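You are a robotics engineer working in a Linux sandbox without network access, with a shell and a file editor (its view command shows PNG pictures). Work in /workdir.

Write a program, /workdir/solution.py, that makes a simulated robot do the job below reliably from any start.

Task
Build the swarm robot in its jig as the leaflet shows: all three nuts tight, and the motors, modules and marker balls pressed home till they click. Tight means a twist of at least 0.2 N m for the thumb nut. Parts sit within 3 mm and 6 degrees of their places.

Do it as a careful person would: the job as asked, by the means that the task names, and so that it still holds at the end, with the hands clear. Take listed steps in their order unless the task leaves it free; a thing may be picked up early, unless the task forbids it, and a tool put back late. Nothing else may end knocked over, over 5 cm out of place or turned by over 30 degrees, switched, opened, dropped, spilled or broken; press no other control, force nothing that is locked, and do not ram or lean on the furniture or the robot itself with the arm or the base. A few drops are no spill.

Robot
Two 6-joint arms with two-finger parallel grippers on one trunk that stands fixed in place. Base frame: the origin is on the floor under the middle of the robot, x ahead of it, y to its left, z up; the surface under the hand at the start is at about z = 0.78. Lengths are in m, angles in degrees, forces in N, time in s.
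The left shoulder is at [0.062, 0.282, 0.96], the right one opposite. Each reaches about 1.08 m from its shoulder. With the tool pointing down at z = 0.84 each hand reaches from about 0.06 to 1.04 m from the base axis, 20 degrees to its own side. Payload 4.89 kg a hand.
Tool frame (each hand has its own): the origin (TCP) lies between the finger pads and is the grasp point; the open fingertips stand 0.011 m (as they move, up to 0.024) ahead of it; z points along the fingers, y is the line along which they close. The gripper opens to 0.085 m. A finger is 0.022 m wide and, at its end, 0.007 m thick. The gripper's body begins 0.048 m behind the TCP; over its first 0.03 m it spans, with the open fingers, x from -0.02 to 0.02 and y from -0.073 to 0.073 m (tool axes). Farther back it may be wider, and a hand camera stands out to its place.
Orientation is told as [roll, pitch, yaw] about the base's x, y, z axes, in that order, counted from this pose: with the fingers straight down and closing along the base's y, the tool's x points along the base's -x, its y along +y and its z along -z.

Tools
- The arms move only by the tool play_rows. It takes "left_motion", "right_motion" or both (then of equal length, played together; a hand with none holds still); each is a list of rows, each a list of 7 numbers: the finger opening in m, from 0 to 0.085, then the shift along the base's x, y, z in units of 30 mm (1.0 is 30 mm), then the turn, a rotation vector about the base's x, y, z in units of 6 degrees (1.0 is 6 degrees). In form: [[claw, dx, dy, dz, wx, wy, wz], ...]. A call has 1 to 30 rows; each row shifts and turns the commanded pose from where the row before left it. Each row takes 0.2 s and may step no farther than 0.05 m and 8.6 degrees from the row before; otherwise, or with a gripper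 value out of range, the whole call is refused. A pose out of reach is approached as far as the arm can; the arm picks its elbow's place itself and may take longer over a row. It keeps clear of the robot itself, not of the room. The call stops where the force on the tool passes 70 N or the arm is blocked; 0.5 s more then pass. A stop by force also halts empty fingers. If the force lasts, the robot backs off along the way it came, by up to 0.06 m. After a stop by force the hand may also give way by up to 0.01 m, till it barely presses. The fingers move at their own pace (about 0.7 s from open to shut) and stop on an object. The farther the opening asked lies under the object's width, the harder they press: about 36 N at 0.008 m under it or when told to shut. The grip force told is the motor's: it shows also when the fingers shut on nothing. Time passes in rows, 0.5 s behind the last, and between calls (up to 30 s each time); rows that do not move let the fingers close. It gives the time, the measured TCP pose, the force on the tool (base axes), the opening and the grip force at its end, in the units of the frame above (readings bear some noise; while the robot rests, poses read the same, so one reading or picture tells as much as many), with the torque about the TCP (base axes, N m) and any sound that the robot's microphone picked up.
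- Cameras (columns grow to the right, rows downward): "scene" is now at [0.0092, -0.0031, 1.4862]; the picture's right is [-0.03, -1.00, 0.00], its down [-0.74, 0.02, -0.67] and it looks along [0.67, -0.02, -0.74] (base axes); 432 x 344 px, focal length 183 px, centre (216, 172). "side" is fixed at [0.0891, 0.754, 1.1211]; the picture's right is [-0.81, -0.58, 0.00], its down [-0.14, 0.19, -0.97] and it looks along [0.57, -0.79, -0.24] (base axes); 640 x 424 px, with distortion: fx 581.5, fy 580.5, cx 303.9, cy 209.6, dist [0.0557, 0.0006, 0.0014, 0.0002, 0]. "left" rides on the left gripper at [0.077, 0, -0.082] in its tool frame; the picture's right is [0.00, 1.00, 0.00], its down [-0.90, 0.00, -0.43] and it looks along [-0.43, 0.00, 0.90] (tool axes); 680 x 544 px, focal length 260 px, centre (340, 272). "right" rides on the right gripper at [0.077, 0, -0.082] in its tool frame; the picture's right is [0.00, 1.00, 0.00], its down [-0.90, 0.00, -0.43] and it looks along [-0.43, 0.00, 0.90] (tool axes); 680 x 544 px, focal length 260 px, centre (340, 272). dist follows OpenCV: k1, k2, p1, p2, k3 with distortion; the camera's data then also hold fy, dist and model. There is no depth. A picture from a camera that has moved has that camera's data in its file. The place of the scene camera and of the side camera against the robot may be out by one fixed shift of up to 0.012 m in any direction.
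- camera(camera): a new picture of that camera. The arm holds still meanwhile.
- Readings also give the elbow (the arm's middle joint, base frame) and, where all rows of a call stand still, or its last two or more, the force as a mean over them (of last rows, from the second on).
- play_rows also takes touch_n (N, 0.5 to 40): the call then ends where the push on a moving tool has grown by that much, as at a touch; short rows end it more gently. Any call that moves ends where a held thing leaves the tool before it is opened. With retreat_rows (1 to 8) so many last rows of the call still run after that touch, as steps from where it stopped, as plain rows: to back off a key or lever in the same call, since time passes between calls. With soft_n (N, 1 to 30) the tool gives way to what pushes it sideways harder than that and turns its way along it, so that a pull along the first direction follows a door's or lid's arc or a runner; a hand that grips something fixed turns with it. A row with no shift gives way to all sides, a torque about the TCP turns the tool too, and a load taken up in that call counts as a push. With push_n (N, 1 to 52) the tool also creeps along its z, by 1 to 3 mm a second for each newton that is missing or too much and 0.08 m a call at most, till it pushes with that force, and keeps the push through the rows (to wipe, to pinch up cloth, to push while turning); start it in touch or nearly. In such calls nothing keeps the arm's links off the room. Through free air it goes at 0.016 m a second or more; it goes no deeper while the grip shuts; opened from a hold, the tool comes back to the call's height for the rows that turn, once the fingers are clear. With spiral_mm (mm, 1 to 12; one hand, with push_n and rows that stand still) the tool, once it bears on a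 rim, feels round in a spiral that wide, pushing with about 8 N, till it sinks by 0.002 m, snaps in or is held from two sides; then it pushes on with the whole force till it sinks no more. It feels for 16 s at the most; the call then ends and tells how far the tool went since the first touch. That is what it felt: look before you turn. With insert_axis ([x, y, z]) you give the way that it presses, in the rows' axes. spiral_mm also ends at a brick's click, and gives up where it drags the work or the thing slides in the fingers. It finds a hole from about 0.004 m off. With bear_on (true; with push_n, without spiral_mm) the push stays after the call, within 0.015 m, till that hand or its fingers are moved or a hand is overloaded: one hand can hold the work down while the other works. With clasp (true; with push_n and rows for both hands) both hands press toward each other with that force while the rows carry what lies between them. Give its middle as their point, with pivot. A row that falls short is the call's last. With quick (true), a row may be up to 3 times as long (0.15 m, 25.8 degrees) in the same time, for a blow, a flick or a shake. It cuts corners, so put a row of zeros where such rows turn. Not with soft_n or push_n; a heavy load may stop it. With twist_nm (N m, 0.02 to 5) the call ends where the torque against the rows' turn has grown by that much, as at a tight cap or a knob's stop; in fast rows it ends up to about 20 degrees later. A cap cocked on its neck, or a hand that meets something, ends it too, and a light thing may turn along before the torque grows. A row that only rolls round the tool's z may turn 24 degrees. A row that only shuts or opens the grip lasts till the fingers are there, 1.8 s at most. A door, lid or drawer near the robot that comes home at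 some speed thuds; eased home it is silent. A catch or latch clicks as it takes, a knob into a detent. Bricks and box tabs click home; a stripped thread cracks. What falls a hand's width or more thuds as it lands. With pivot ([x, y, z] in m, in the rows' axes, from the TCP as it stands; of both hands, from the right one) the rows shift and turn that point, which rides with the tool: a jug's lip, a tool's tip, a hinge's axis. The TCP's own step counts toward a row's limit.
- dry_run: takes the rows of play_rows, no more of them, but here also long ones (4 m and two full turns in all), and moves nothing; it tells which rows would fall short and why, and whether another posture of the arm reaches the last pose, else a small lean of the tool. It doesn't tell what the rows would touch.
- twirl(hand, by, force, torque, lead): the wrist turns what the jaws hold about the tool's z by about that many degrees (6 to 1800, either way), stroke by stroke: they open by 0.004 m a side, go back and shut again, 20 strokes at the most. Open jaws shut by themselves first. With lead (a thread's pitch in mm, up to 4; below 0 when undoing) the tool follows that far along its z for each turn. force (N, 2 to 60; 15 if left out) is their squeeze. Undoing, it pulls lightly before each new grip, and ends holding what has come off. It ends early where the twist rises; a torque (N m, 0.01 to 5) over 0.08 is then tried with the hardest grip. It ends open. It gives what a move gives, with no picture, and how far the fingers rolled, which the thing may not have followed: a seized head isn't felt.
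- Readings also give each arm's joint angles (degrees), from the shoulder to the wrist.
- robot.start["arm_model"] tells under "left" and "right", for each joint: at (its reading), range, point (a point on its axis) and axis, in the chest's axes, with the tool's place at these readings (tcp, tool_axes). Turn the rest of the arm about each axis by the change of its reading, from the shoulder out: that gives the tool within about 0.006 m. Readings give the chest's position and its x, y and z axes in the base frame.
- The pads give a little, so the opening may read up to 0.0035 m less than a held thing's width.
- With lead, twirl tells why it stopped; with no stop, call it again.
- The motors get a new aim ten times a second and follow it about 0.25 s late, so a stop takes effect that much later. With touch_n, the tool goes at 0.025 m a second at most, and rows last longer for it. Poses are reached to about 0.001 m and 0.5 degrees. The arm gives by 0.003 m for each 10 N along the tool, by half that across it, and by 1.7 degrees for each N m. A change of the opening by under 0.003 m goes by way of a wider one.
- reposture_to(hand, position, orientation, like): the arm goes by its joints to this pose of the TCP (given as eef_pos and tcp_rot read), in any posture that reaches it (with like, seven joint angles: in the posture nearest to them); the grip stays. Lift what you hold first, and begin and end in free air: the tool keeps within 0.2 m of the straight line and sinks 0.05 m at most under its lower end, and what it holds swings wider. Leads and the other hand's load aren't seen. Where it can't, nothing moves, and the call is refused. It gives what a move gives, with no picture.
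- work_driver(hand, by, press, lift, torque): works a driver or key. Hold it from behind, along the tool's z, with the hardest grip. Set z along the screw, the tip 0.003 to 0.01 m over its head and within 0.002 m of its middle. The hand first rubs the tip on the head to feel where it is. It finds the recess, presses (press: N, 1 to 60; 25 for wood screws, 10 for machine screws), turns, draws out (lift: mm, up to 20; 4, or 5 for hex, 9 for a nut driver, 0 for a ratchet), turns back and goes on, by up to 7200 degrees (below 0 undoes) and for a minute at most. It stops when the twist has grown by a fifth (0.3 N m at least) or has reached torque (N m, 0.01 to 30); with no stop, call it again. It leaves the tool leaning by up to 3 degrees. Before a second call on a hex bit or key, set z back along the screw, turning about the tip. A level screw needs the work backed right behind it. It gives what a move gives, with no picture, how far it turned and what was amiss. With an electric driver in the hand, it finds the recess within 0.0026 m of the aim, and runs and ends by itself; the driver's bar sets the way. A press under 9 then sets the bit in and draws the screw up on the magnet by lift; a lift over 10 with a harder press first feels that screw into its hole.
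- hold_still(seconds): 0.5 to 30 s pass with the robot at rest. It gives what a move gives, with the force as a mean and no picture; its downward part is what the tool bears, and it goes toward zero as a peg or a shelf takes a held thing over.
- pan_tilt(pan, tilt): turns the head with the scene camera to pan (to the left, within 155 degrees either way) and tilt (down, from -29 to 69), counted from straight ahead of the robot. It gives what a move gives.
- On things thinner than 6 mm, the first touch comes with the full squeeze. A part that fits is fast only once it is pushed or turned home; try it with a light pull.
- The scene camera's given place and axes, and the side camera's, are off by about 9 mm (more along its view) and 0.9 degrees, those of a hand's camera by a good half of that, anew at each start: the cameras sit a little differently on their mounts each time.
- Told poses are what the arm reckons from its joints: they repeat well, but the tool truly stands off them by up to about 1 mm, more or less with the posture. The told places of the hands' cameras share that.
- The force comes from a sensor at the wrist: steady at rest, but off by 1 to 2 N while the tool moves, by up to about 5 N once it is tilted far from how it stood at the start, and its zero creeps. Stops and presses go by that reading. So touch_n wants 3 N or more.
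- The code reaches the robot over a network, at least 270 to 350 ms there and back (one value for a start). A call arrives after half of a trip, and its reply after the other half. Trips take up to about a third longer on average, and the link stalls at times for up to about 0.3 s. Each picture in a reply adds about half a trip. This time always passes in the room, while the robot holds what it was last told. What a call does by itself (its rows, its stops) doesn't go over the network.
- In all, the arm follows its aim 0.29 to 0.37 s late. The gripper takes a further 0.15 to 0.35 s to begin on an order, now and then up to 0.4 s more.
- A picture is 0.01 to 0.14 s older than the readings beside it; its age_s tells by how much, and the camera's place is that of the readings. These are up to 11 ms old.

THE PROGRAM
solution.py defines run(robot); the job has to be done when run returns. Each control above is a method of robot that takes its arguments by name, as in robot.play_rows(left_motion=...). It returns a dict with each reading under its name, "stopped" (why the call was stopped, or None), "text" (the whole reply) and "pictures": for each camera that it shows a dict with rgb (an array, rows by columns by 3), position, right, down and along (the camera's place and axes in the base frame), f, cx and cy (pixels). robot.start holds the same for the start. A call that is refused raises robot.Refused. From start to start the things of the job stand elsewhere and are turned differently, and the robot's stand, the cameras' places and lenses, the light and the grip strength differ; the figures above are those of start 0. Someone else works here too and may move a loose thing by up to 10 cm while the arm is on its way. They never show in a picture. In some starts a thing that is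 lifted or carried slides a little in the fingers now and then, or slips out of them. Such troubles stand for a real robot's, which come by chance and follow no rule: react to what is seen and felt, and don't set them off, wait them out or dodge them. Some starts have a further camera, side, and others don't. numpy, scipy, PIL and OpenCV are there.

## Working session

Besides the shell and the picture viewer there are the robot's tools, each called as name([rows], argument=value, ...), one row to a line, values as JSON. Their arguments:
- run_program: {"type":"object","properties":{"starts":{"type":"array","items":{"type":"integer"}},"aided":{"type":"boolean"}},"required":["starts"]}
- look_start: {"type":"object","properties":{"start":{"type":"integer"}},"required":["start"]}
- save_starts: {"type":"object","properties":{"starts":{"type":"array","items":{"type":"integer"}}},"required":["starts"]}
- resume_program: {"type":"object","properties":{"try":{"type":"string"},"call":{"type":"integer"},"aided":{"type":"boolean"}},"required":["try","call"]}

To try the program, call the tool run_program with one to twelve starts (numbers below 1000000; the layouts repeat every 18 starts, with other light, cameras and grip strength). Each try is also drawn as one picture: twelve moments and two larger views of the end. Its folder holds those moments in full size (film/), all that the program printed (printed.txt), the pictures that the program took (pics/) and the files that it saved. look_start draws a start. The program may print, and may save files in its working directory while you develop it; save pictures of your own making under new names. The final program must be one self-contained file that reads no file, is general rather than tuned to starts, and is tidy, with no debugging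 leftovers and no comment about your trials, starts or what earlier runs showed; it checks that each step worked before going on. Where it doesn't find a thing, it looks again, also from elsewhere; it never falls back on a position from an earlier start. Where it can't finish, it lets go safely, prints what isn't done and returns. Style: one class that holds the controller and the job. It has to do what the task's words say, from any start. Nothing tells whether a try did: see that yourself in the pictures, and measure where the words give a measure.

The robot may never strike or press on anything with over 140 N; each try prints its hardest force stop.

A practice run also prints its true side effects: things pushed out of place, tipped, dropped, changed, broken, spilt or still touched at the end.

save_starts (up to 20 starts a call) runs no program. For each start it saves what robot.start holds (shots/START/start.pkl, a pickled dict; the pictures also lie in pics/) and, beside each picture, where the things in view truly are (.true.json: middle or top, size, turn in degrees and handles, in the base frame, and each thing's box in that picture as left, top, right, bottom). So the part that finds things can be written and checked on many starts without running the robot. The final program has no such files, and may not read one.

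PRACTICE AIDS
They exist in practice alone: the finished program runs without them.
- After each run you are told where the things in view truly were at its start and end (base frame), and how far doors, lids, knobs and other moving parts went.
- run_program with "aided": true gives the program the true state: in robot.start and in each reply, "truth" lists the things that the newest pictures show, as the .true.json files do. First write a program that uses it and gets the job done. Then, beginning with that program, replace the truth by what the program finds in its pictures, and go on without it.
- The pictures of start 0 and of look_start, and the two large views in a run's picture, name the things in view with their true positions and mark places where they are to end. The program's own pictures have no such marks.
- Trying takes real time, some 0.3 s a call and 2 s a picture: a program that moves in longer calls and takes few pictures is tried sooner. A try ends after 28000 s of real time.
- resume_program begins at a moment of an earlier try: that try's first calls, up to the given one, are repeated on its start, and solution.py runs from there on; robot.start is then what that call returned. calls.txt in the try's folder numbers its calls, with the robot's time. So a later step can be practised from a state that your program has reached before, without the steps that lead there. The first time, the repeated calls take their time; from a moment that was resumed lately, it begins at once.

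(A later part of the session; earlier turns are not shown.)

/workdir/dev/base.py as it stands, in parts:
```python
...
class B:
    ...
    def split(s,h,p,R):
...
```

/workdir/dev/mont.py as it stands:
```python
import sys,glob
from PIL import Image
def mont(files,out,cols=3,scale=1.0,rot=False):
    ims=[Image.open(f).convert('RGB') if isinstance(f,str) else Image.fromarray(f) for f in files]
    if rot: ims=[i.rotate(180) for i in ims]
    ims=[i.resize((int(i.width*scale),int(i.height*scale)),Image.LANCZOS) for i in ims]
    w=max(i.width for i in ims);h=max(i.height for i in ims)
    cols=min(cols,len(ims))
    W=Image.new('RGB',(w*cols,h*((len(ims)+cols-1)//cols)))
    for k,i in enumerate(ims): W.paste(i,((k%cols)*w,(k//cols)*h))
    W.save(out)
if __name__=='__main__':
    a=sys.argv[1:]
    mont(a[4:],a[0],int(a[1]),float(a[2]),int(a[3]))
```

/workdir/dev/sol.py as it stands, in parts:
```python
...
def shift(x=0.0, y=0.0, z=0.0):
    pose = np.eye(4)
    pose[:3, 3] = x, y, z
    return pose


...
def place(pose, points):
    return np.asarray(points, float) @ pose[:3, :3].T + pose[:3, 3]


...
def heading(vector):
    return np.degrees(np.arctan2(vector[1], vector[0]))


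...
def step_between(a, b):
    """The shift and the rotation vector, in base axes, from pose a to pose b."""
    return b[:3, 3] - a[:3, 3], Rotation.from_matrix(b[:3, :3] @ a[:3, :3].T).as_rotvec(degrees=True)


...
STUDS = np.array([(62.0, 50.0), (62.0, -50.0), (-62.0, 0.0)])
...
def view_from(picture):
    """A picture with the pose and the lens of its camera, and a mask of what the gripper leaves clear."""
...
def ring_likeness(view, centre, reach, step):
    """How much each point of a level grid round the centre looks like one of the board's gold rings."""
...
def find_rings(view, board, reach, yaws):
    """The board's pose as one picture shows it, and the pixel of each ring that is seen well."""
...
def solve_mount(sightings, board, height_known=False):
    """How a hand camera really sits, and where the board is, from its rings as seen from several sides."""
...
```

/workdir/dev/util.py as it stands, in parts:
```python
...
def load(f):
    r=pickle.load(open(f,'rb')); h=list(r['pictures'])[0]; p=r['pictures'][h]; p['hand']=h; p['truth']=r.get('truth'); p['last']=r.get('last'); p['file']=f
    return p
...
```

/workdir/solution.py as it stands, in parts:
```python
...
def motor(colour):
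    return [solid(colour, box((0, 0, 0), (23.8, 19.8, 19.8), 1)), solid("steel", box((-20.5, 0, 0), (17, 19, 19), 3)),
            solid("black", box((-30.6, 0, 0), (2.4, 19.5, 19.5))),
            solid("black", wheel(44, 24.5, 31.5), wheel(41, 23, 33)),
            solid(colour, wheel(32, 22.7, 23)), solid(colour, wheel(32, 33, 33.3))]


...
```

run_program(starts=[1000,1001,1002,1003,1004,1005,1006,1007,1008,1009,1010,1011])

```text
start 1000: the program ran to its end; ended at 280 s after 135 calls; force stops 0; side effects: none; picture: runs/028_start1000/film.png
truly, at the start (base frame, m): battery pack middle [0.703, 0.409, 0.8], turned 63.0 degrees; spacer middle [0.626, 0.12, 0.807], turned -31.0 degrees; spacer middle [0.55, 0.391, 0.807], turned 31.0 degrees; spacer middle [0.473, 0.194, 0.807], turned 83.0 degrees; circuit board middle [0.58, -0.155, 0.82], turned -90.0 degrees; gear motor middle [0.444, 0.317, 0.801], turned -57.0 degrees; gear motor middle [0.613, -0.426, 0.796], turned -30.0 degrees; thumb nut middle [0.629, 0.415, 0.796], turned 146.0 degrees; thumb nut middle [0.699, 0.097, 0.796], turned 75.0 degrees; thumb nut middle [0.632, 0.163, 0.796], turned -83.0 degrees; radio module middle [0.454, 0.16, 0.803], turned -141.0 degrees; sensor module middle [0.546, -0.403, 0.794], turned 68.0 degrees; marker ball middle [0.604, -0.354, 0.802], turned -122.0 degrees; marker ball middle [0.416, -0.305, 0.793], turned -179.0 degrees; marker ball middle [0.705, -0.434, 0.793], turned -107.0 degrees; robot chassis middle [0.58, 0.03, 0.823], turned -90.0 degrees
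truly, at the end (base frame, m): battery pack middle [0.703, 0.409, 0.8], turned 63.0 degrees; spacer middle [0.626, 0.12, 0.807], turned -31.0 degrees; spacer middle [0.55, 0.391, 0.807], turned 31.0 degrees; spacer middle [0.473, 0.194, 0.807], turned 83.0 degrees; circuit board middle [0.58, -0.155, 0.82], turned -90.0 degrees; gear motor middle [0.444, 0.317, 0.801], turned -57.0 degrees; gear motor middle [0.613, -0.426, 0.796], turned -30.0 degrees; thumb nut middle [0.629, 0.415, 0.796], turned 146.0 degrees; thumb nut middle [0.699, 0.097, 0.796], turned 75.0 degrees; thumb nut middle [0.632, 0.163, 0.796], turned -83.0 degrees; radio module middle [0.454, 0.16, 0.803], turned -141.0 degrees; sensor module middle [0.546, -0.403, 0.794], turned 68.0 degrees; marker ball middle [0.604, -0.354, 0.802], turned -122.0 degrees; marker ball middle [0.416, -0.305, 0.793], turned -179.0 degrees; marker ball middle [0.705, -0.434, 0.793], turned -107.0 degrees
Looking again: the board's gold rings are not seen clearly.
Looking again: the board's gold rings are not seen clearly.
Looking again: the board's gold rings are not seen clearly.
Looking again: the board's gold rings are not seen clearly.
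Stopping: the kit was not found. Not done: red motor, blue motor, battery, spacer, spacer, spacer, circuit board, thumb nut, thumb nut, thumb nut, radio module, sensor module, marker ball, marker ball, marker ball.

start 1001: the program ran to its end; ended at 1639 s after 633 calls; force stops 0; side effects: none; picture: runs/028_start1001/film.png
truly, at the start (base frame, m): battery pack middle [0.582, 0.263, 0.8], turned 118.0 degrees; spacer middle [0.63, 0.1, 0.807], turned 26.0 degrees; spacer middle [0.416, 0.074, 0.807], turned 155.0 degrees; spacer middle [0.387, 0.395, 0.787], turned -135.0 degrees; circuit board middle [0.53, -0.205, 0.82], turned -90.0 degrees; gear motor middle [0.462, 0.397, 0.796], turned -178.0 degrees; gear motor middle [0.566, -0.478, 0.796], turned 0.0 degrees; thumb nut middle [0.649, -0.025, 0.796], turned 92.0 degrees; thumb nut middle [0.388, 0.266, 0.789], turned -170.0 degrees; thumb nut middle [0.493, 0.181, 0.796], turned 6.0 degrees; radio module middle [0.41, 0.222, 0.803], turned -100.0 degrees; sensor module middle [0.407, -0.283, 0.803], turned 167.0 degrees; marker ball middle [0.645, -0.149, 0.802], turned 83.0 degrees; marker ball middle [0.385, -0.237, 0.793], turned 77.0 degrees; marker ball middle [0.387, -0.099, 0.793], turned -3.0 degrees; robot leaflet middle [0.81, -0.1, 0.913], turned -80.0 degrees
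truly, at the end (base frame, m): battery pack middle [0.563, -0.019, 0.817], turned -90.0 degrees; spacer middle [0.592, 0.03, 0.823], turned 62.0 degrees; spacer middle [0.593, -0.07, 0.823], turned 150.0 degrees; spacer middle [0.468, -0.021, 0.823], turned -127.0 degrees; circuit board middle [0.53, -0.021, 0.862], turned -90.0 degrees; gear motor middle [0.508, 0.027, 0.816], turned -89.0 degrees; gear motor middle [0.508, -0.067, 0.816], turned -90.0 degrees; thumb nut middle [0.592, 0.03, 0.85], turned 46.0 degrees; thumb nut middle [0.468, -0.021, 0.85], turned 106.0 degrees; thumb nut middle [0.592, -0.07, 0.85], turned -68.0 degrees; radio module middle [0.53, 0.022, 0.859], turned -90.0 degrees; sensor module middle [0.53, -0.062, 0.859], turned -89.0 degrees; marker ball middle [0.598, -0.02, 0.883], turned 123.0 degrees; marker ball middle [0.468, -0.073, 0.889], turned 128.0 degrees; marker ball middle [0.468, 0.031, 0.877], turned -7.0 degrees
Trying the marker ball again: it is no longer where it was.
Trying the marker ball again: it is no longer where it was.
The swarm robot is built.

start 1002: the program ran to its end; ended at 3211 s after 717 calls; force stops 0; side effects: none; picture: runs/028_start1002/film.png
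truly, at the start (base frame, m): battery pack middle [0.493, 0.116, 0.799], turned 117.0 degrees; spacer middle [0.49, 0.352, 0.798], turned 115.0 degrees; spacer middle [0.679, 0.361, 0.807], turned -149.0 degrees; spacer middle [0.529, -0.109, 0.807], turned -36.0 degrees; circuit board middle [0.63, -0.205, 0.82], turned -90.0 degrees; gear motor middle [0.665, 0.25, 0.805], turned 0.0 degrees; gear motor middle [0.492, -0.357, 0.801], turned -4.0 degrees; thumb nut middle [0.573, 0.1, 0.796], turned 120.0 degrees; thumb nut middle [0.531, 0.269, 0.796], turned 107.0 degrees; thumb nut middle [0.561, 0.393, 0.792], turned -174.0 degrees; radio module middle [0.742, 0.067, 0.803], turned 82.0 degrees; sensor module middle [0.514, -0.3, 0.803], turned -117.0 degrees; marker ball middle [0.684, -0.452, 0.793], turned 149.0 degrees; marker ball middle [0.496, -0.455, 0.793], turned -15.0 degrees; marker ball middle [0.586, -0.352, 0.802], turned -124.0 degrees; robot chassis middle [0.63, -0.02, 0.823], turned -90.0 degrees
truly, at the end (base frame, m): battery pack middle [0.662, -0.02, 0.817], turned -90.0 degrees; spacer middle [0.567, -0.019, 0.823], turned 77.0 degrees; spacer middle [0.692, -0.071, 0.823], turned 177.0 degrees; spacer middle [0.692, 0.029, 0.823], turned -33.0 degrees; circuit board middle [0.63, -0.019, 0.862], turned -91.0 degrees; gear motor middle [0.608, 0.027, 0.816], turned -91.0 degrees; gear motor middle [0.608, -0.067, 0.816], turned -91.0 degrees; thumb nut middle [0.692, 0.029, 0.85], turned 142.0 degrees; thumb nut middle [0.692, -0.071, 0.85], turned 16.0 degrees; thumb nut middle [0.568, -0.019, 0.85], turned 51.0 degrees; radio module middle [0.631, 0.022, 0.859], turned 90.0 degrees; sensor module middle [0.63, -0.061, 0.859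], turned -90.0 degrees; marker ball middle [0.568, -0.071, 0.889], turned -158.0 degrees; marker ball middle [0.569, 0.033, 0.877], turned 43.0 degrees; marker ball middle [0.698, -0.02, 0.883], turned -97.0 degrees
Trying the thumb nut again: twirling was stopped (it turns too hard, or the strokes slip, at about 0.21 N m).
Trying the marker ball again: it slipped out of the fingers.
The swarm robot is built.

start 1003: the program ran to its end; ended at 1558 s after 573 calls; force stops 0; side effects: none; picture: runs/028_start1003/film.png
truly, at the start (base frame, m): battery pack middle [0.691, 0.533, 0.791], turned -14.0 degrees; spacer middle [0.598, 0.525, 0.798], turned 129.0 degrees; spacer middle [0.465, 0.093, 0.807], turned 61.0 degrees; spacer middle [0.431, -0.017, 0.798], turned 65.0 degrees; circuit board middle [0.58, -0.105, 0.82], turned -90.0 degrees; gear motor middle [0.618, 0.342, 0.805], turned 89.0 degrees; gear motor middle [0.504, -0.361, 0.796], turned -69.0 degrees; thumb nut middle [0.621, 0.451, 0.796], turned -139.0 degrees; thumb nut middle [0.518, 0.228, 0.796], turned 11.0 degrees; thumb nut middle [0.551, 0.297, 0.796], turned 176.0 degrees; radio module middle [0.674, 0.22, 0.803], turned 41.0 degrees; sensor module middle [0.457, -0.284, 0.803], turned -113.0 degrees; marker ball middle [0.47, -0.01, 0.802], turned 26.0 degrees; marker ball middle [0.663, -0.211, 0.802], turned 101.0 degrees; marker ball middle [0.686, -0.17, 0.802], turned 127.0 degrees; robot chassis middle [0.58, 0.08, 0.823], turned -90.0 degrees
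truly, at the end (base frame, m): battery pack middle [0.612, 0.08, 0.817], turned -90.0 degrees; spacer middle [0.518, 0.08, 0.823], turned 75.0 degrees; spacer middle [0.642, 0.13, 0.823], turned 93.0 degrees; spacer middle [0.642, 0.029, 0.823], turned 62.0 degrees; circuit board middle [0.58, 0.08, 0.862], turned -90.0 degrees; gear motor middle [0.558, 0.127, 0.816], turned -90.0 degrees; gear motor middle [0.558, 0.033, 0.816], turned -91.0 degrees; thumb nut middle [0.518, 0.08, 0.85], turned 107.0 degrees; thumb nut middle [0.642, 0.129, 0.85], turned -46.0 degrees; thumb nut middle [0.642, 0.029, 0.85], turned 84.0 degrees; radio module middle [0.58, 0.122, 0.859], turned -90.0 degrees; sensor module middle [0.58, 0.038, 0.859], turned -90.0 degrees; marker ball middle [0.648, 0.08, 0.883], turned 1.0 degrees; marker ball middle [0.518, 0.028, 0.889], turned 138.0 degrees; marker ball middle [0.518, 0.132, 0.877], turned 154.0 degrees
The swarm robot is built.

start 1004: the program ran to its end; ended at 1945 s after 717 calls; force stops 0; side effects: none; picture: runs/028_start1004/film.png
truly, at the start (base frame, m): battery pack middle [0.675, 0.417, 0.8], turned -7.0 degrees; spacer middle [0.544, 0.5, 0.787], turned -162.0 degrees; spacer middle [0.712, 0.468, 0.807], turned -141.0 degrees; spacer middle [0.524, 0.159, 0.798], turned -47.0 degrees; circuit board middle [0.68, -0.105, 0.82], turned -90.0 degrees; gear motor middle [0.544, 0.408, 0.801], turned 173.0 degrees; gear motor middle [0.549, -0.233, 0.801], turned -31.0 degrees; thumb nut middle [0.775, 0.35, 0.796], turned -94.0 degrees; thumb nut middle [0.659, 0.226, 0.796], turned 113.0 degrees; thumb nut middle [0.555, 0.323, 0.796], turned 178.0 degrees; radio module middle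 [0.645, 0.469, 0.803], turned -176.0 degrees; sensor module middle [0.693, -0.347, 0.786], turned -167.0 degrees; marker ball middle [0.809, -0.153, 0.802], turned -82.0 degrees; marker ball middle [0.659, -0.234, 0.802], turned 93.0 degrees; marker ball middle [0.525, 0.019, 0.793], turned 53.0 degrees; robot chassis middle [0.68, 0.08, 0.823], turned -90.0 degrees
truly, at the end (base frame, m): battery pack middle [0.713, 0.079, 0.817], turned -90.0 degrees; spacer middle [0.619, 0.079, 0.823], turned -2.0 degrees; spacer middle [0.742, 0.029, 0.823], turned -170.0 degrees; spacer middle [0.743, 0.129, 0.823], turned -18.0 degrees; circuit board middle [0.681, 0.079, 0.862], turned -90.0 degrees; gear motor middle [0.659, 0.127, 0.816], turned -90.0 degrees; gear motor middle [0.659, 0.033, 0.816], turned -90.0 degrees; thumb nut middle [0.743, 0.03, 0.85], turned 138.0 degrees; thumb nut middle [0.743, 0.13, 0.85], turned -19.0 degrees; thumb nut middle [0.619, 0.08, 0.85], turned 83.0 degrees; radio module middle [0.681, 0.121, 0.859], turned 90.0 degrees; sensor module middle [0.681, 0.037, 0.859], turned 90.0 degrees; marker ball middle [0.619, 0.131, 0.877], turned -64.0 degrees; marker ball middle [0.619, 0.027, 0.889], turned 118.0 degrees; marker ball middle [0.749, 0.079, 0.883], turned 45.0 degrees
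Trying the red motor again: it slipped out of the fingers.
Trying the red motor again: the left arm was stopped (stopped in row 1 (left hand): the held thing left the tool; the commanded pose is now the measured one).
Trying the marker ball again: it slipped out of the fingers.
The swarm robot is built.

start 1005: the program ran to its end; ended at 1630 s after 591 calls; force stops 0; side effects: none; picture: runs/028_start1005/film.png
truly, at the start (base frame, m): battery pack middle [0.527, 0.314, 0.791], turned -83.0 degrees; spacer middle [0.748, 0.529, 0.807], turned -170.0 degrees; spacer middle [0.683, 0.233, 0.807], turned -100.0 degrees; spacer middle [0.689, 0.317, 0.807], turned -105.0 degrees; circuit board middle [0.68, -0.055, 0.82], turned -90.0 degrees; gear motor middle [0.723, 0.415, 0.805], turned -158.0 degrees; gear motor middle [0.775, -0.309, 0.796], turned -129.0 degrees; thumb nut middle [0.644, 0.442, 0.796], turned -80.0 degrees; thumb nut middle [0.605, 0.228, 0.796], turned 27.0 degrees; thumb nut middle [0.541, 0.239, 0.79], turned 81.0 degrees; radio module middle [0.658, 0.562, 0.794], turned -54.0 degrees; sensor module middle [0.523, -0.109, 0.786], turned -83.0 degrees; marker ball middle [0.561, -0.25, 0.802], turned -168.0 degrees; marker ball middle [0.632, -0.324, 0.793], turned -68.0 degrees; marker ball middle [0.803, -0.167, 0.802], turned 27.0 degrees; robot chassis middle [0.68, 0.13, 0.823], turned -90.0 degrees
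truly, at the end (base frame, m): battery pack middle [0.712, 0.13, 0.817], turned -90.0 degrees; spacer middle [0.619, 0.13, 0.823], turned 149.0 degrees; spacer middle [0.742, 0.18, 0.823], turned -134.0 degrees; spacer middle [0.742, 0.08, 0.823], turned -117.0 degrees; circuit board middle [0.68, 0.131, 0.862], turned -90.0 degrees; gear motor middle [0.658, 0.177, 0.816], turned -89.0 degrees; gear motor middle [0.658, 0.083, 0.816], turned -90.0 degrees; thumb nut middle [0.618, 0.13, 0.85], turned -149.0 degrees; thumb nut middle [0.742, 0.18, 0.85], turned 55.0 degrees; thumb nut middle [0.742, 0.08, 0.85], turned 47.0 degrees; radio module middle [0.68, 0.172, 0.859], turned -90.0 degrees; sensor module middle [0.68, 0.089, 0.859], turned 90.0 degrees; marker ball middle [0.618, 0.183, 0.877], turned -128.0 degrees; marker ball middle [0.618, 0.079, 0.889], turned -29.0 degrees; marker ball middle [0.748, 0.131, 0.883], turned 43.0 degrees
The swarm robot is built.

start 1006: the program ran to its end; ended at 1839 s after 698 calls; force stops 0; side effects: none; picture: runs/028_start1006/film.png
truly, at the start (base frame, m): battery pack middle [0.626, 0.175, 0.8], turned 41.0 degrees; spacer middle [0.568, 0.353, 0.787], turned 4.0 degrees; spacer middle [0.424, 0.058, 0.798], turned -48.0 degrees; spacer middle [0.59, 0.394, 0.787], turned 160.0 degrees; circuit board middle [0.58, -0.255, 0.82], turned -90.0 degrees; gear motor middle [0.514, 0.344, 0.801], turned -95.0 degrees; gear motor middle [0.514, -0.519, 0.796], turned -166.0 degrees; thumb nut middle [0.436, 0.114, 0.787], turned 180.0 degrees; thumb nut middle [0.483, 0.236, 0.796], turned -124.0 degrees; thumb nut middle [0.696, -0.019, 0.796], turned -49.0 degrees; radio module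 middle [0.451, 0.158, 0.803], turned -93.0 degrees; sensor module middle [0.652, -0.492, 0.794], turned 4.0 degrees; marker ball middle [0.55, -0.434, 0.802], turned -123.0 degrees; marker ball middle [0.423, -0.296, 0.793], turned -22.0 degrees; marker ball middle [0.425, -0.144, 0.793], turned 34.0 degrees; robot chassis middle [0.58, -0.07, 0.823], turned -90.0 degrees
truly, at the end (base frame, m): battery pack middle [0.613, -0.07, 0.817], turned -90.0 degrees; spacer middle [0.642, -0.12, 0.823], turned -28.0 degrees; spacer middle [0.642, -0.02, 0.823], turned -59.0 degrees; spacer middle [0.518, -0.07, 0.823], turned -143.0 degrees; circuit board middle [0.58, -0.07, 0.862], turned -90.0 degrees; gear motor middle [0.558, -0.023, 0.816], turned -90.0 degrees; gear motor middle [0.558, -0.117, 0.816], turned -90.0 degrees; thumb nut middle [0.642, -0.12, 0.85], turned -151.0 degrees; thumb nut middle [0.518, -0.07, 0.85], turned 147.0 degrees; thumb nut middle [0.642, -0.02, 0.85], turned -48.0 degrees; radio module middle [0.58, -0.027, 0.859], turned -90.0 degrees; sensor module middle [0.579, -0.111, 0.859], turned 90.0 degrees; marker ball middle [0.517, -0.121, 0.889], turned -96.0 degrees; marker ball middle [0.518, -0.017, 0.877], turned 111.0 degrees; marker ball middle [0.648, -0.07, 0.883], turned 32.0 degrees
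Trying the red motor again: it slipped out of the fingers.
The swarm robot is built.

start 1007: the program ran to its end; ended at 1610 s after 597 calls; force stops 0; side effects: none; picture: runs/028_start1007/film.png
truly, at the start (base frame, m): battery pack middle [0.82, 0.44, 0.797], turned 5.0 degrees; spacer middle [0.583, 0.02, 0.798], turned -80.0 degrees; spacer middle [0.83, 0.319, 0.807], turned 101.0 degrees; spacer middle [0.607, -0.122, 0.807], turned -165.0 degrees; circuit board middle [0.73, -0.155, 0.82], turned -90.0 degrees; gear motor middle [0.654, 0.269, 0.805], turned 79.0 degrees; gear motor middle [0.6, -0.342, 0.801], turned -178.0 degrees; thumb nut middle [0.63, 0.415, 0.796], turned 90.0 degrees; thumb nut middle [0.84, 0.097, 0.796], turned 120.0 degrees; thumb nut middle [0.686, 0.143, 0.796], turned 31.0 degrees; radio module middle [0.813, 0.386, 0.803], turned -162.0 degrees; sensor module middle [0.637, -0.425, 0.794], turned -74.0 degrees; marker ball middle [0.572, -0.265, 0.793], turned 149.0 degrees; marker ball middle [0.572, -0.056, 0.793], turned -125.0 degrees; marker ball middle [0.61, -0.073, 0.802], turned 0.0 degrees; robot chassis middle [0.73, 0.03, 0.823], turned -90.0 degrees
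truly, at the end (base frame, m): battery pack middle [0.763, 0.029, 0.817], turned -91.0 degrees; spacer middle [0.793, 0.079, 0.823], turned -38.0 degrees; spacer middle [0.668, 0.03, 0.823], turned 80.0 degrees; spacer middle [0.792, -0.021, 0.823], turned 164.0 degrees; circuit board middle [0.73, 0.03, 0.862], turned -91.0 degrees; gear motor middle [0.709, 0.077, 0.816], turned -91.0 degrees; gear motor middle [0.708, -0.017, 0.816], turned -91.0 degrees; thumb nut middle [0.668, 0.03, 0.85], turned -14.0 degrees; thumb nut middle [0.793, 0.079, 0.85], turned 50.0 degrees; thumb nut middle [0.792, -0.021, 0.85], turned 15.0 degrees; radio module middle [0.73, 0.072, 0.859], turned 89.0 degrees; sensor module middle [0.729, -0.013, 0.859], turned 89.0 degrees; marker ball middle [0.667, -0.022, 0.889], turned 176.0 degrees; marker ball middle [0.668, 0.082, 0.877], turned -114.0 degrees; marker ball middle [0.798, 0.029, 0.883], turned 12.0 degrees
Trying the marker ball again: it is no longer where it was.
The swarm robot is built.

start 1008: the program ran to its end; ended at 1888 s after 713 calls; force stops 0; side effects: none; picture: runs/028_start1008/film.png
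truly, at the start (base frame, m): battery pack middle [0.685, 0.324, 0.8], turned -166.0 degrees; spacer middle [0.833, 0.125, 0.787], turned -90.0 degrees; spacer middle [0.788, 0.052, 0.807], turned -62.0 degrees; spacer middle [0.802, 0.261, 0.807], turned -138.0 degrees; circuit board middle [0.68, -0.205, 0.82], turned -90.0 degrees; gear motor middle [0.541, 0.307, 0.801], turned -165.0 degrees; gear motor middle [0.565, -0.392, 0.806], turned 110.0 degrees; thumb nut middle [0.526, 0.108, 0.787], turned -78.0 degrees; thumb nut middle [0.52, -0.046, 0.787], turned -125.0 degrees; thumb nut middle [0.646, 0.418, 0.787], turned 120.0 degrees; radio module middle [0.54, 0.178, 0.794], turned 73.0 degrees; sensor module middle [0.779, -0.438, 0.794], turned -168.0 degrees; marker ball middle [0.642, -0.357, 0.802], turned 110.0 degrees; marker ball middle [0.666, -0.434, 0.789], turned 175.0 degrees; marker ball middle [0.789, -0.095, 0.802], turned 114.0 degrees; robot chassis middle [0.68, -0.02, 0.823], turned -90.0 degrees
truly, at the end (base frame, m): battery pack middle [0.712, -0.021, 0.817], turned -90.0 degrees; spacer middle [0.743, -0.07, 0.823], turned 96.0 degrees; spacer middle [0.742, 0.029, 0.823], turned -33.0 degrees; spacer middle [0.618, -0.021, 0.823], turned -164.0 degrees; circuit board middle [0.68, -0.02, 0.862], turned -90.0 degrees; gear motor middle [0.658, 0.026, 0.816], turned -90.0 degrees; gear motor middle [0.658, -0.068, 0.816], turned -90.0 degrees; thumb nut middle [0.742, 0.029, 0.85], turned -122.0 degrees; thumb nut middle [0.742, -0.071, 0.85], turned -120.0 degrees; thumb nut middle [0.618, -0.02, 0.85], turned 9.0 degrees; radio module middle [0.681, 0.022, 0.86], turned 89.0 degrees; sensor module middle [0.68, -0.062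, 0.859], turned -90.0 degrees; marker ball middle [0.618, 0.032, 0.877], turned 145.0 degrees; marker ball middle [0.618, -0.072, 0.889], turned -11.0 degrees; marker ball middle [0.748, -0.02, 0.883], turned 140.0 degrees
Trying the blue motor again: it does not click this side up.
Trying the spacer again: it is no longer where it was.
The swarm robot is built.

start 1009: the program ran to its end; ended at 1867 s after 699 calls; force stops 0; side effects: none; picture: runs/028_start1009/film.png
truly, at the start (base frame, m): battery pack middle [0.66, 0.389, 0.791], turned -133.0 degrees; spacer middle [0.572, 0.231, 0.798], turned 132.0 degrees; spacer middle [0.83, -0.18, 0.807], turned -1.0 degrees; spacer middle [0.74, 0.357, 0.798], turned -123.0 degrees; circuit board middle [0.73, -0.255, 0.82], turned -90.0 degrees; gear motor middle [0.822, 0.259, 0.805], turned -38.0 degrees; gear motor middle [0.651, -0.425, 0.809], turned 148.0 degrees; thumb nut middle [0.744, 0.252, 0.796], turned -45.0 degrees; thumb nut middle [0.706, 0.091, 0.796], turned 88.0 degrees; thumb nut middle [0.587, 0.314, 0.787], turned 3.0 degrees; radio module middle [0.654, 0.075, 0.803], turned 105.0 degrees; sensor module middle [0.575, -0.291, 0.794], turned 65.0 degrees; marker ball middle [0.609, -0.252, 0.802], turned 122.0 degrees; marker ball middle [0.577, -0.177, 0.793], turned 111.0 degrees; marker ball middle [0.731, -0.413, 0.802], turned -4.0 degrees; robot chassis middle [0.73, -0.07, 0.823], turned -90.0 degrees
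truly, at the end (base frame, m): battery pack middle [0.763, -0.07, 0.817], turned -90.0 degrees; spacer middle [0.792, -0.121, 0.823], turned 60.0 degrees; spacer middle [0.793, -0.021, 0.823], turned 13.0 degrees; spacer middle [0.668, -0.07, 0.823], turned -164.0 degrees; circuit board middle [0.73, -0.07, 0.862], turned -90.0 degrees; gear motor middle [0.709, -0.023, 0.816], turned -90.0 degrees; gear motor middle [0.708, -0.117, 0.816], turned -90.0 degrees; thumb nut middle [0.792, -0.121, 0.85], turned -43.0 degrees; thumb nut middle [0.793, -0.021, 0.85], turned 60.0 degrees; thumb nut middle [0.668, -0.07, 0.85], turned -93.0 degrees; radio module middle [0.73, -0.028, 0.859], turned 90.0 degrees; sensor module middle [0.729, -0.112, 0.859], turned 90.0 degrees; marker ball middle [0.668, -0.017, 0.877], turned 152.0 degrees; marker ball middle [0.798, -0.07, 0.883], turned 130.0 degrees; marker ball middle [0.667, -0.121, 0.889], turned 26.0 degrees
Trying the battery again: it does not go in.
The swarm robot is built.

start 1010: the program ran to its end; ended at 1583 s after 615 calls; force stops 0; side effects: none; picture: runs/028_start1010/film.png
truly, at the start (base frame, m): battery pack middle [0.689, 0.449, 0.8], turned -170.0 degrees; spacer middle [0.79, 0.217, 0.807], turned 177.0 degrees; spacer middle [0.525, -0.01, 0.787], turned 90.0 degrees; spacer middle [0.778, 0.26, 0.807], turned 13.0 degrees; circuit board middle [0.68, -0.105, 0.82], turned -90.0 degrees; gear motor middle [0.736, 0.354, 0.805], turned -159.0 degrees; gear motor middle [0.789, -0.316, 0.801], turned -83.0 degrees; thumb nut middle [0.541, 0.071, 0.791], turned 96.0 degrees; thumb nut middle [0.528, 0.262, 0.787], turned 146.0 degrees; thumb nut middle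 [0.802, 0.118, 0.796], turned -152.0 degrees; radio module middle [0.762, 0.219, 0.803], turned 87.0 degrees; sensor module middle [0.716, -0.35, 0.792], turned 10.0 degrees; marker ball middle [0.67, -0.25, 0.802], turned -151.0 degrees; marker ball middle [0.599, -0.353, 0.793], turned -1.0 degrees; marker ball middle [0.723, -0.251, 0.802], turned 56.0 degrees; robot chassis middle [0.68, 0.08, 0.823], turned -90.0 degrees
truly, at the end (base frame, m): battery pack middle [0.713, 0.081, 0.817], turned -89.0 degrees; spacer middle [0.742, 0.13, 0.823], turned -160.0 degrees; spacer middle [0.743, 0.03, 0.823], turned 10.0 degrees; spacer middle [0.618, 0.08, 0.823], turned -37.0 degrees; circuit board middle [0.68, 0.08, 0.862], turned -90.0 degrees; gear motor middle [0.659, 0.127, 0.816], turned -90.0 degrees; gear motor middle [0.658, 0.033, 0.816], turned -90.0 degrees; thumb nut middle [0.743, 0.03, 0.85], turned -148.0 degrees; thumb nut middle [0.619, 0.08, 0.85], turned 52.0 degrees; thumb nut middle [0.743, 0.13, 0.85], turned 173.0 degrees; radio module middle [0.68, 0.122, 0.859], turned 90.0 degrees; sensor module middle [0.68, 0.038, 0.859], turned -90.0 degrees; marker ball middle [0.618, 0.132, 0.877], turned -129.0 degrees; marker ball middle [0.618, 0.028, 0.889], turned 35.0 degrees; marker ball middle [0.748, 0.08, 0.883], turned 82.0 degrees
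The swarm robot is built.

start 1011: the program ran to its end; ended at 1862 s after 591 calls; force stops 0; side effects: none; picture: runs/028_start1011/film.png
truly, at the start (base frame, m): battery pack middle [0.539, 0.346, 0.797], turned 27.0 degrees; spacer middle [0.707, 0.222, 0.807], turned -112.0 degrees; spacer middle [0.486, -0.067, 0.798], turned 151.0 degrees; spacer middle [0.508, 0.041, 0.807], turned -91.0 degrees; circuit board middle [0.63, -0.255, 0.82], turned -90.0 degrees; gear motor middle [0.515, 0.19, 0.801], turned 23.0 degrees; gear motor middle [0.679, -0.38, 0.805], turned 76.0 degrees; thumb nut middle [0.712, 0.266, 0.796], turned -40.0 degrees; thumb nut middle [0.748, -0.134, 0.796], turned -154.0 degrees; thumb nut middle [0.617, 0.233, 0.796], turned 24.0 degrees; radio module middle [0.555, 0.064, 0.803], turned 32.0 degrees; sensor module middle [0.504, -0.289, 0.803], turned 14.0 degrees; marker ball middle [0.475, -0.347, 0.793], turned 87.0 degrees; marker ball middle [0.756, -0.211, 0.802], turned -134.0 degrees; marker ball middle [0.478, -0.147, 0.793], turned 168.0 degrees; robot chassis middle [0.63, -0.07, 0.823], turned -90.0 degrees
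truly, at the end (base frame, m): battery pack middle [0.662, -0.07, 0.817], turned -90.0 degrees; spacer middle [0.568, -0.07, 0.823], turned -137.0 degrees; spacer middle [0.692, -0.12, 0.823], turned 105.0 degrees; spacer middle [0.693, -0.02, 0.823], turned -106.0 degrees; circuit board middle [0.631, -0.07, 0.862], turned -90.0 degrees; gear motor middle [0.609, -0.023, 0.816], turned -90.0 degrees; gear motor middle [0.608, -0.117, 0.816], turned -91.0 degrees; thumb nut middle [0.568, -0.07, 0.85], turned -126.0 degrees; thumb nut middle [0.693, -0.02, 0.85], turned -162.0 degrees; thumb nut middle [0.692, -0.12, 0.85], turned -40.0 degrees; radio module middle [0.631, -0.028, 0.859], turned 90.0 degrees; sensor module middle [0.631, -0.111, 0.859], turned 90.0 degrees; marker ball middle [0.569, -0.122, 0.889], turned 114.0 degrees; marker ball middle [0.699, -0.07, 0.883], turned -122.0 degrees; marker ball middle [0.569, -0.018, 0.877], turned -179.0 degrees
The swarm robot is built.
```

```bash
cd /workdir && cp solution.py dev/good/sol_028.py && cp -r dev/src dev/good/src_028
ls runs/028_start1000/ runs/028_start1000/pics | head -90 | tr '\n' ' '; echo; for s in 1002 1011 1003; do echo == $s; awk '{d=$2-p; p=$2; if ($4=="twirl") printf "%s:%d ", $1, d}' runs/028_start$s/calls.txt; echo; done
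```

```text
runs/028_start1000/: calls.txt film film.png pics printed.txt solution.py  runs/028_start1000/pics: 000_left.json 000_left.png 000_right.json 000_right.png 000_scene.json 000_scene.png 000_side.json 000_side.png 005_scene.json 005_scene.png 007_left.json 007_left.png 010_left.json 010_left.png 013_left.json 013_left.png 015_left.json 015_left.png 018_left.json 018_left.png 020_left.json 020_left.png 031_right.json 031_right.png 034_right.json 034_right.png 036_right.json 036_right.png 039_right.json 039_right.png 041_right.json 041_right.png 044_right.json 044_right.png 046_scene.json 046_scene.png 050_left.json 050_left.png 052_left.json 052_left.png 055_left.json 055_left.png 057_left.json 057_left.png 060_left.json 060_left.png 062_left.json 062_left.png 073_right.json 073_right.png 076_right.json 076_right.png 078_right.json 078_right.png 080_right.json 080_right.png 083_right.json 083_right.png 085_right.json 085_right.png 088_scene.json 088_scene.png 092_left.json 092_left.png 094_left.json 094_left.png 096_left.json 096_left.png 099_left.json 099_left.png 101_left.json 101_left.png 104_left.json 104_left.png 115_right.json 115_right.png 117_right.json 117_right.png 120_right.json 120_right.png 122_right.json 
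== 1002
346:65 347:63 348:52 349:70 350:68 364:71 365:68 366:21 396:64 397:63 398:67 399:48 400:60 415:62 416:12 466:64 467:62 468:67 469:48 470:60 485:69 486:68 487:63 488:60 489:69 502:69 503:48 504:63 505:49 523:28 524:68 525:46 526:66 527:21 
== 1011
335:66 336:63 337:37 338:16 339:14 369:65 370:63 371:37 372:16 373:40 374:16 375:16 376:16 377:15 378:16 379:15 380:16 381:79 395:16 396:14 426:64 427:63 428:38 429:12 
== 1003
339:66 340:63 341:36 342:14 371:64 372:63 373:36 374:16 403:64 404:63 405:36 406:13 
```

```bash
cd /workdir/dev && python - <<'E'
import cv2,numpy as np
R='/workdir/runs/028_start1000/pics/'
ims=[cv2.resize(cv2.imread(R+n+'.png'),(510,408),interpolation=cv2.INTER_AREA) for n in ('031_right','034_right','036_right','039_right','041_right','044_right')]
cv2.imwrite('o.png',np.vstack([np.hstack(ims[:3]),np.hstack(ims[3:])]))
for h in ('left','right'): print((cv2.imread(R+'000_'+h+'.png').min(2)>250).mean())
E
```

```text
0.0
0.00815041089965398
```

View /workdir/dev/o.png

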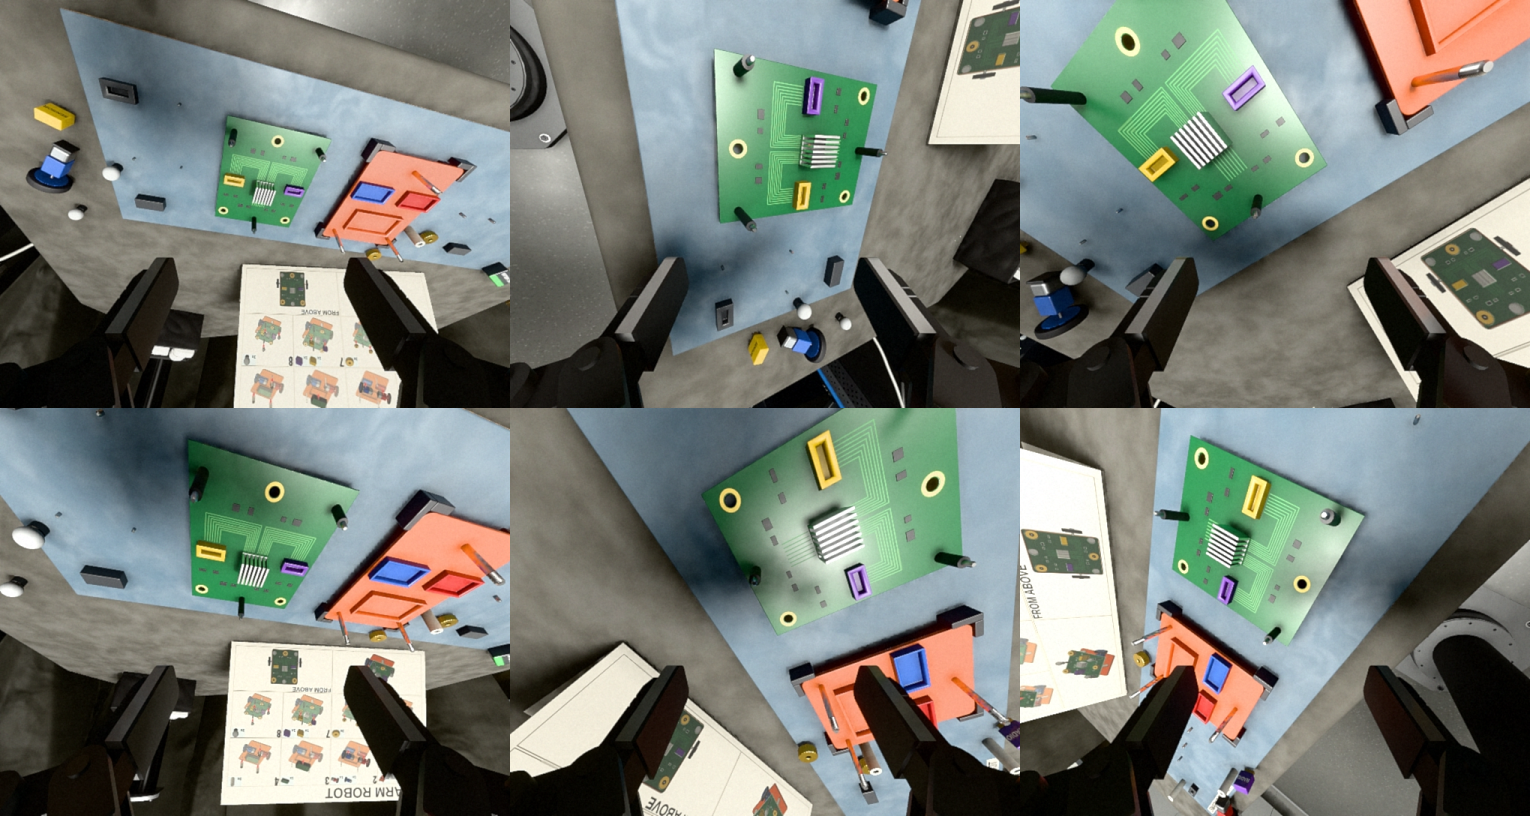

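```bash
cd /workdir/dev && export OMP_NUM_THREADS=1 OPENBLAS_NUM_THREADS=1 && cat ../runs/028_start1000/pics/031_right.json | cut -c1-400; cat >> data.py <<'E'
def pview(run,n):
    f=glob.glob(f'/workdir/runs/{run}/pics/{n:03d}_*.png')[0]; d=json.load(open(f[:-3]+'json')); d['rgb']=cv2.imread(f)[...,::-1]; v=view_from(d); v.n=n; v.hand=f.split('_')[-1][:-4]; return v
E
cat > t37.py <<'E'
from data import *
R='028_start1000'
for ns in ((7,10,13,15,18,20),(31,34,36,39,41,44),(73,76,78,80,83,85)):
    V=[pview(R,n) for n in ns]
    board,r=find_rings(V[0],shift(580,-155,801.3),85,range(0,360,3)); print(board[:3,3],heading(board[:3,0]),r)
    S=[]
    for v in V[1:]:
        b,r=find_rings(v,board,25,(-2,0,2)); S.append((v,r)); b2,r2=find_rings(v,board,60,range(-9,10,3)); print('  ',b[:3,3],round(heading(b[:3,0])),list(r),'| wide',b2[:3,3],round(heading(b2[:3,0])),list(r2),[round(float(ring_likeness(v,place(b2,(*at,0)),12,0.25)[1].max()),2) for at in STUDS])
    m,b,e=solve_mount(S,board); print(np.r_[step_between(np.eye(4),m)],b[:3,3],e)
E
python t37.py
```

```text
{"position": [0.4235, -0.2003, 1.0411], "right": [-0.2163, 0.9763, -0.0002], "down": [0.743, 0.1648, 0.6487], "along": [0.6333, 0.1401, -0.7611], "f": 259.9, "cx": 340.0, "cy": 272.0, "age_s": 0.023}
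[ 582.  -152.   801.3] 0.0 {0: array([430.45, 243.85]), 1: array([354.79, 287.68]), 2: array([315.53, 184.79])}
   [ 592.  -157.   801.3] 0 [0, 1] | wide [ 592.  -157.   801.3] 0 [0, 1] [0.92, 0.91, 0.92]
   [ 581.  -157.   801.3] 2 [1] | wide [ 580.  -157.   801.3] 3 [1] [0.87, 0.9, 0.72]
   [ 580.  -151.   801.3] 0 [0, 1, 2] | wide [ 580.  -151.   801.3] 0 [0, 1, 2] [0.94, 0.9, 0.95]
   [ 577.  -144.   801.3] -2 [0, 1] | wide [ 588.  -155.   801.3] 9 [0] [0.93, 0.47, 0.33]
   [ 586.  -158.   801.3] 0 [0, 1] | wide [ 586.  -158.   801.3] 0 [0, 1] [0.93, 0.9, 0.91]
[-3.51 -1.75 15.43 -0.2   0.45  0.2 ] [ 580.83 -154.56  801.5 ] 0.05061306657916884
[ 587.  -151.   801.3] 0.0 {0: array([379.57, 293.42]), 1: array([297.24, 280.18])}
   [ 592.  -160.   801.3] 2 [1] | wide [ 592.  -161.   801.3] 3 [1] [0.89, 0.87, 0.82]
   [ 580.  -163.   801.3] 2 [1] | wide [ 579.  -164.   801.3] 3 [1] [0.78, 0.84, 0.77]
   [ 582.  -152.   801.3] 0 [0, 1] | wide [ 582.  -152.   801.3] 0 [0, 1] [0.9, 0.89, 0.89]
   [ 574.  -161.   801.3] 2 [1] | wide [ 573.  -162.   801.3] 3 [1] [0.76, 0.81, 0.85]
   [ 584.  -150.   801.3] -2 [0] | wide [ 583.  -149.   801.3] -3 [0] [0.9, 0.89, 0.76]
[-3.57 -3.8  17.65 -0.07  0.21 -0.07] [ 579.6  -155.28  802.34] 0.03796937276806257
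[ 587.  -153.   801.3] 0.0 {0: array([354.06, 296.45]), 1: array([271.84, 280.51])}
   [ 593.  -146.   801.3] -2 [0] | wide [ 592.  -145.   801.3] -3 [0] [0.88, 0.87, 0.81]
   [ 580.  -163.   801.3] 2 [1] | wide [ 579.  -164.   801.3] 3 [1] [0.79, 0.85, 0.78]
   [ 583.  -153.   801.3] 0 [0, 1] | wide [ 583.  -153.   801.3] 0 [0, 1] [0.9, 0.89, 0.9]
   [ 563.  -154.   801.3] -2 [2] | wide [ 563.  -151.   801.3] 3 [2] [0.27, 0.81, 0.85]
   [ 584.  -150.   801.3] -2 [0] | wide [ 583.  -149.   801.3] -3 [0] [0.89, 0.89, 0.75]
[-3.96 -3.06 18.58  0.2   0.1   0.41] [ 580.04 -154.46  801.51] 0.03061666174074892
```

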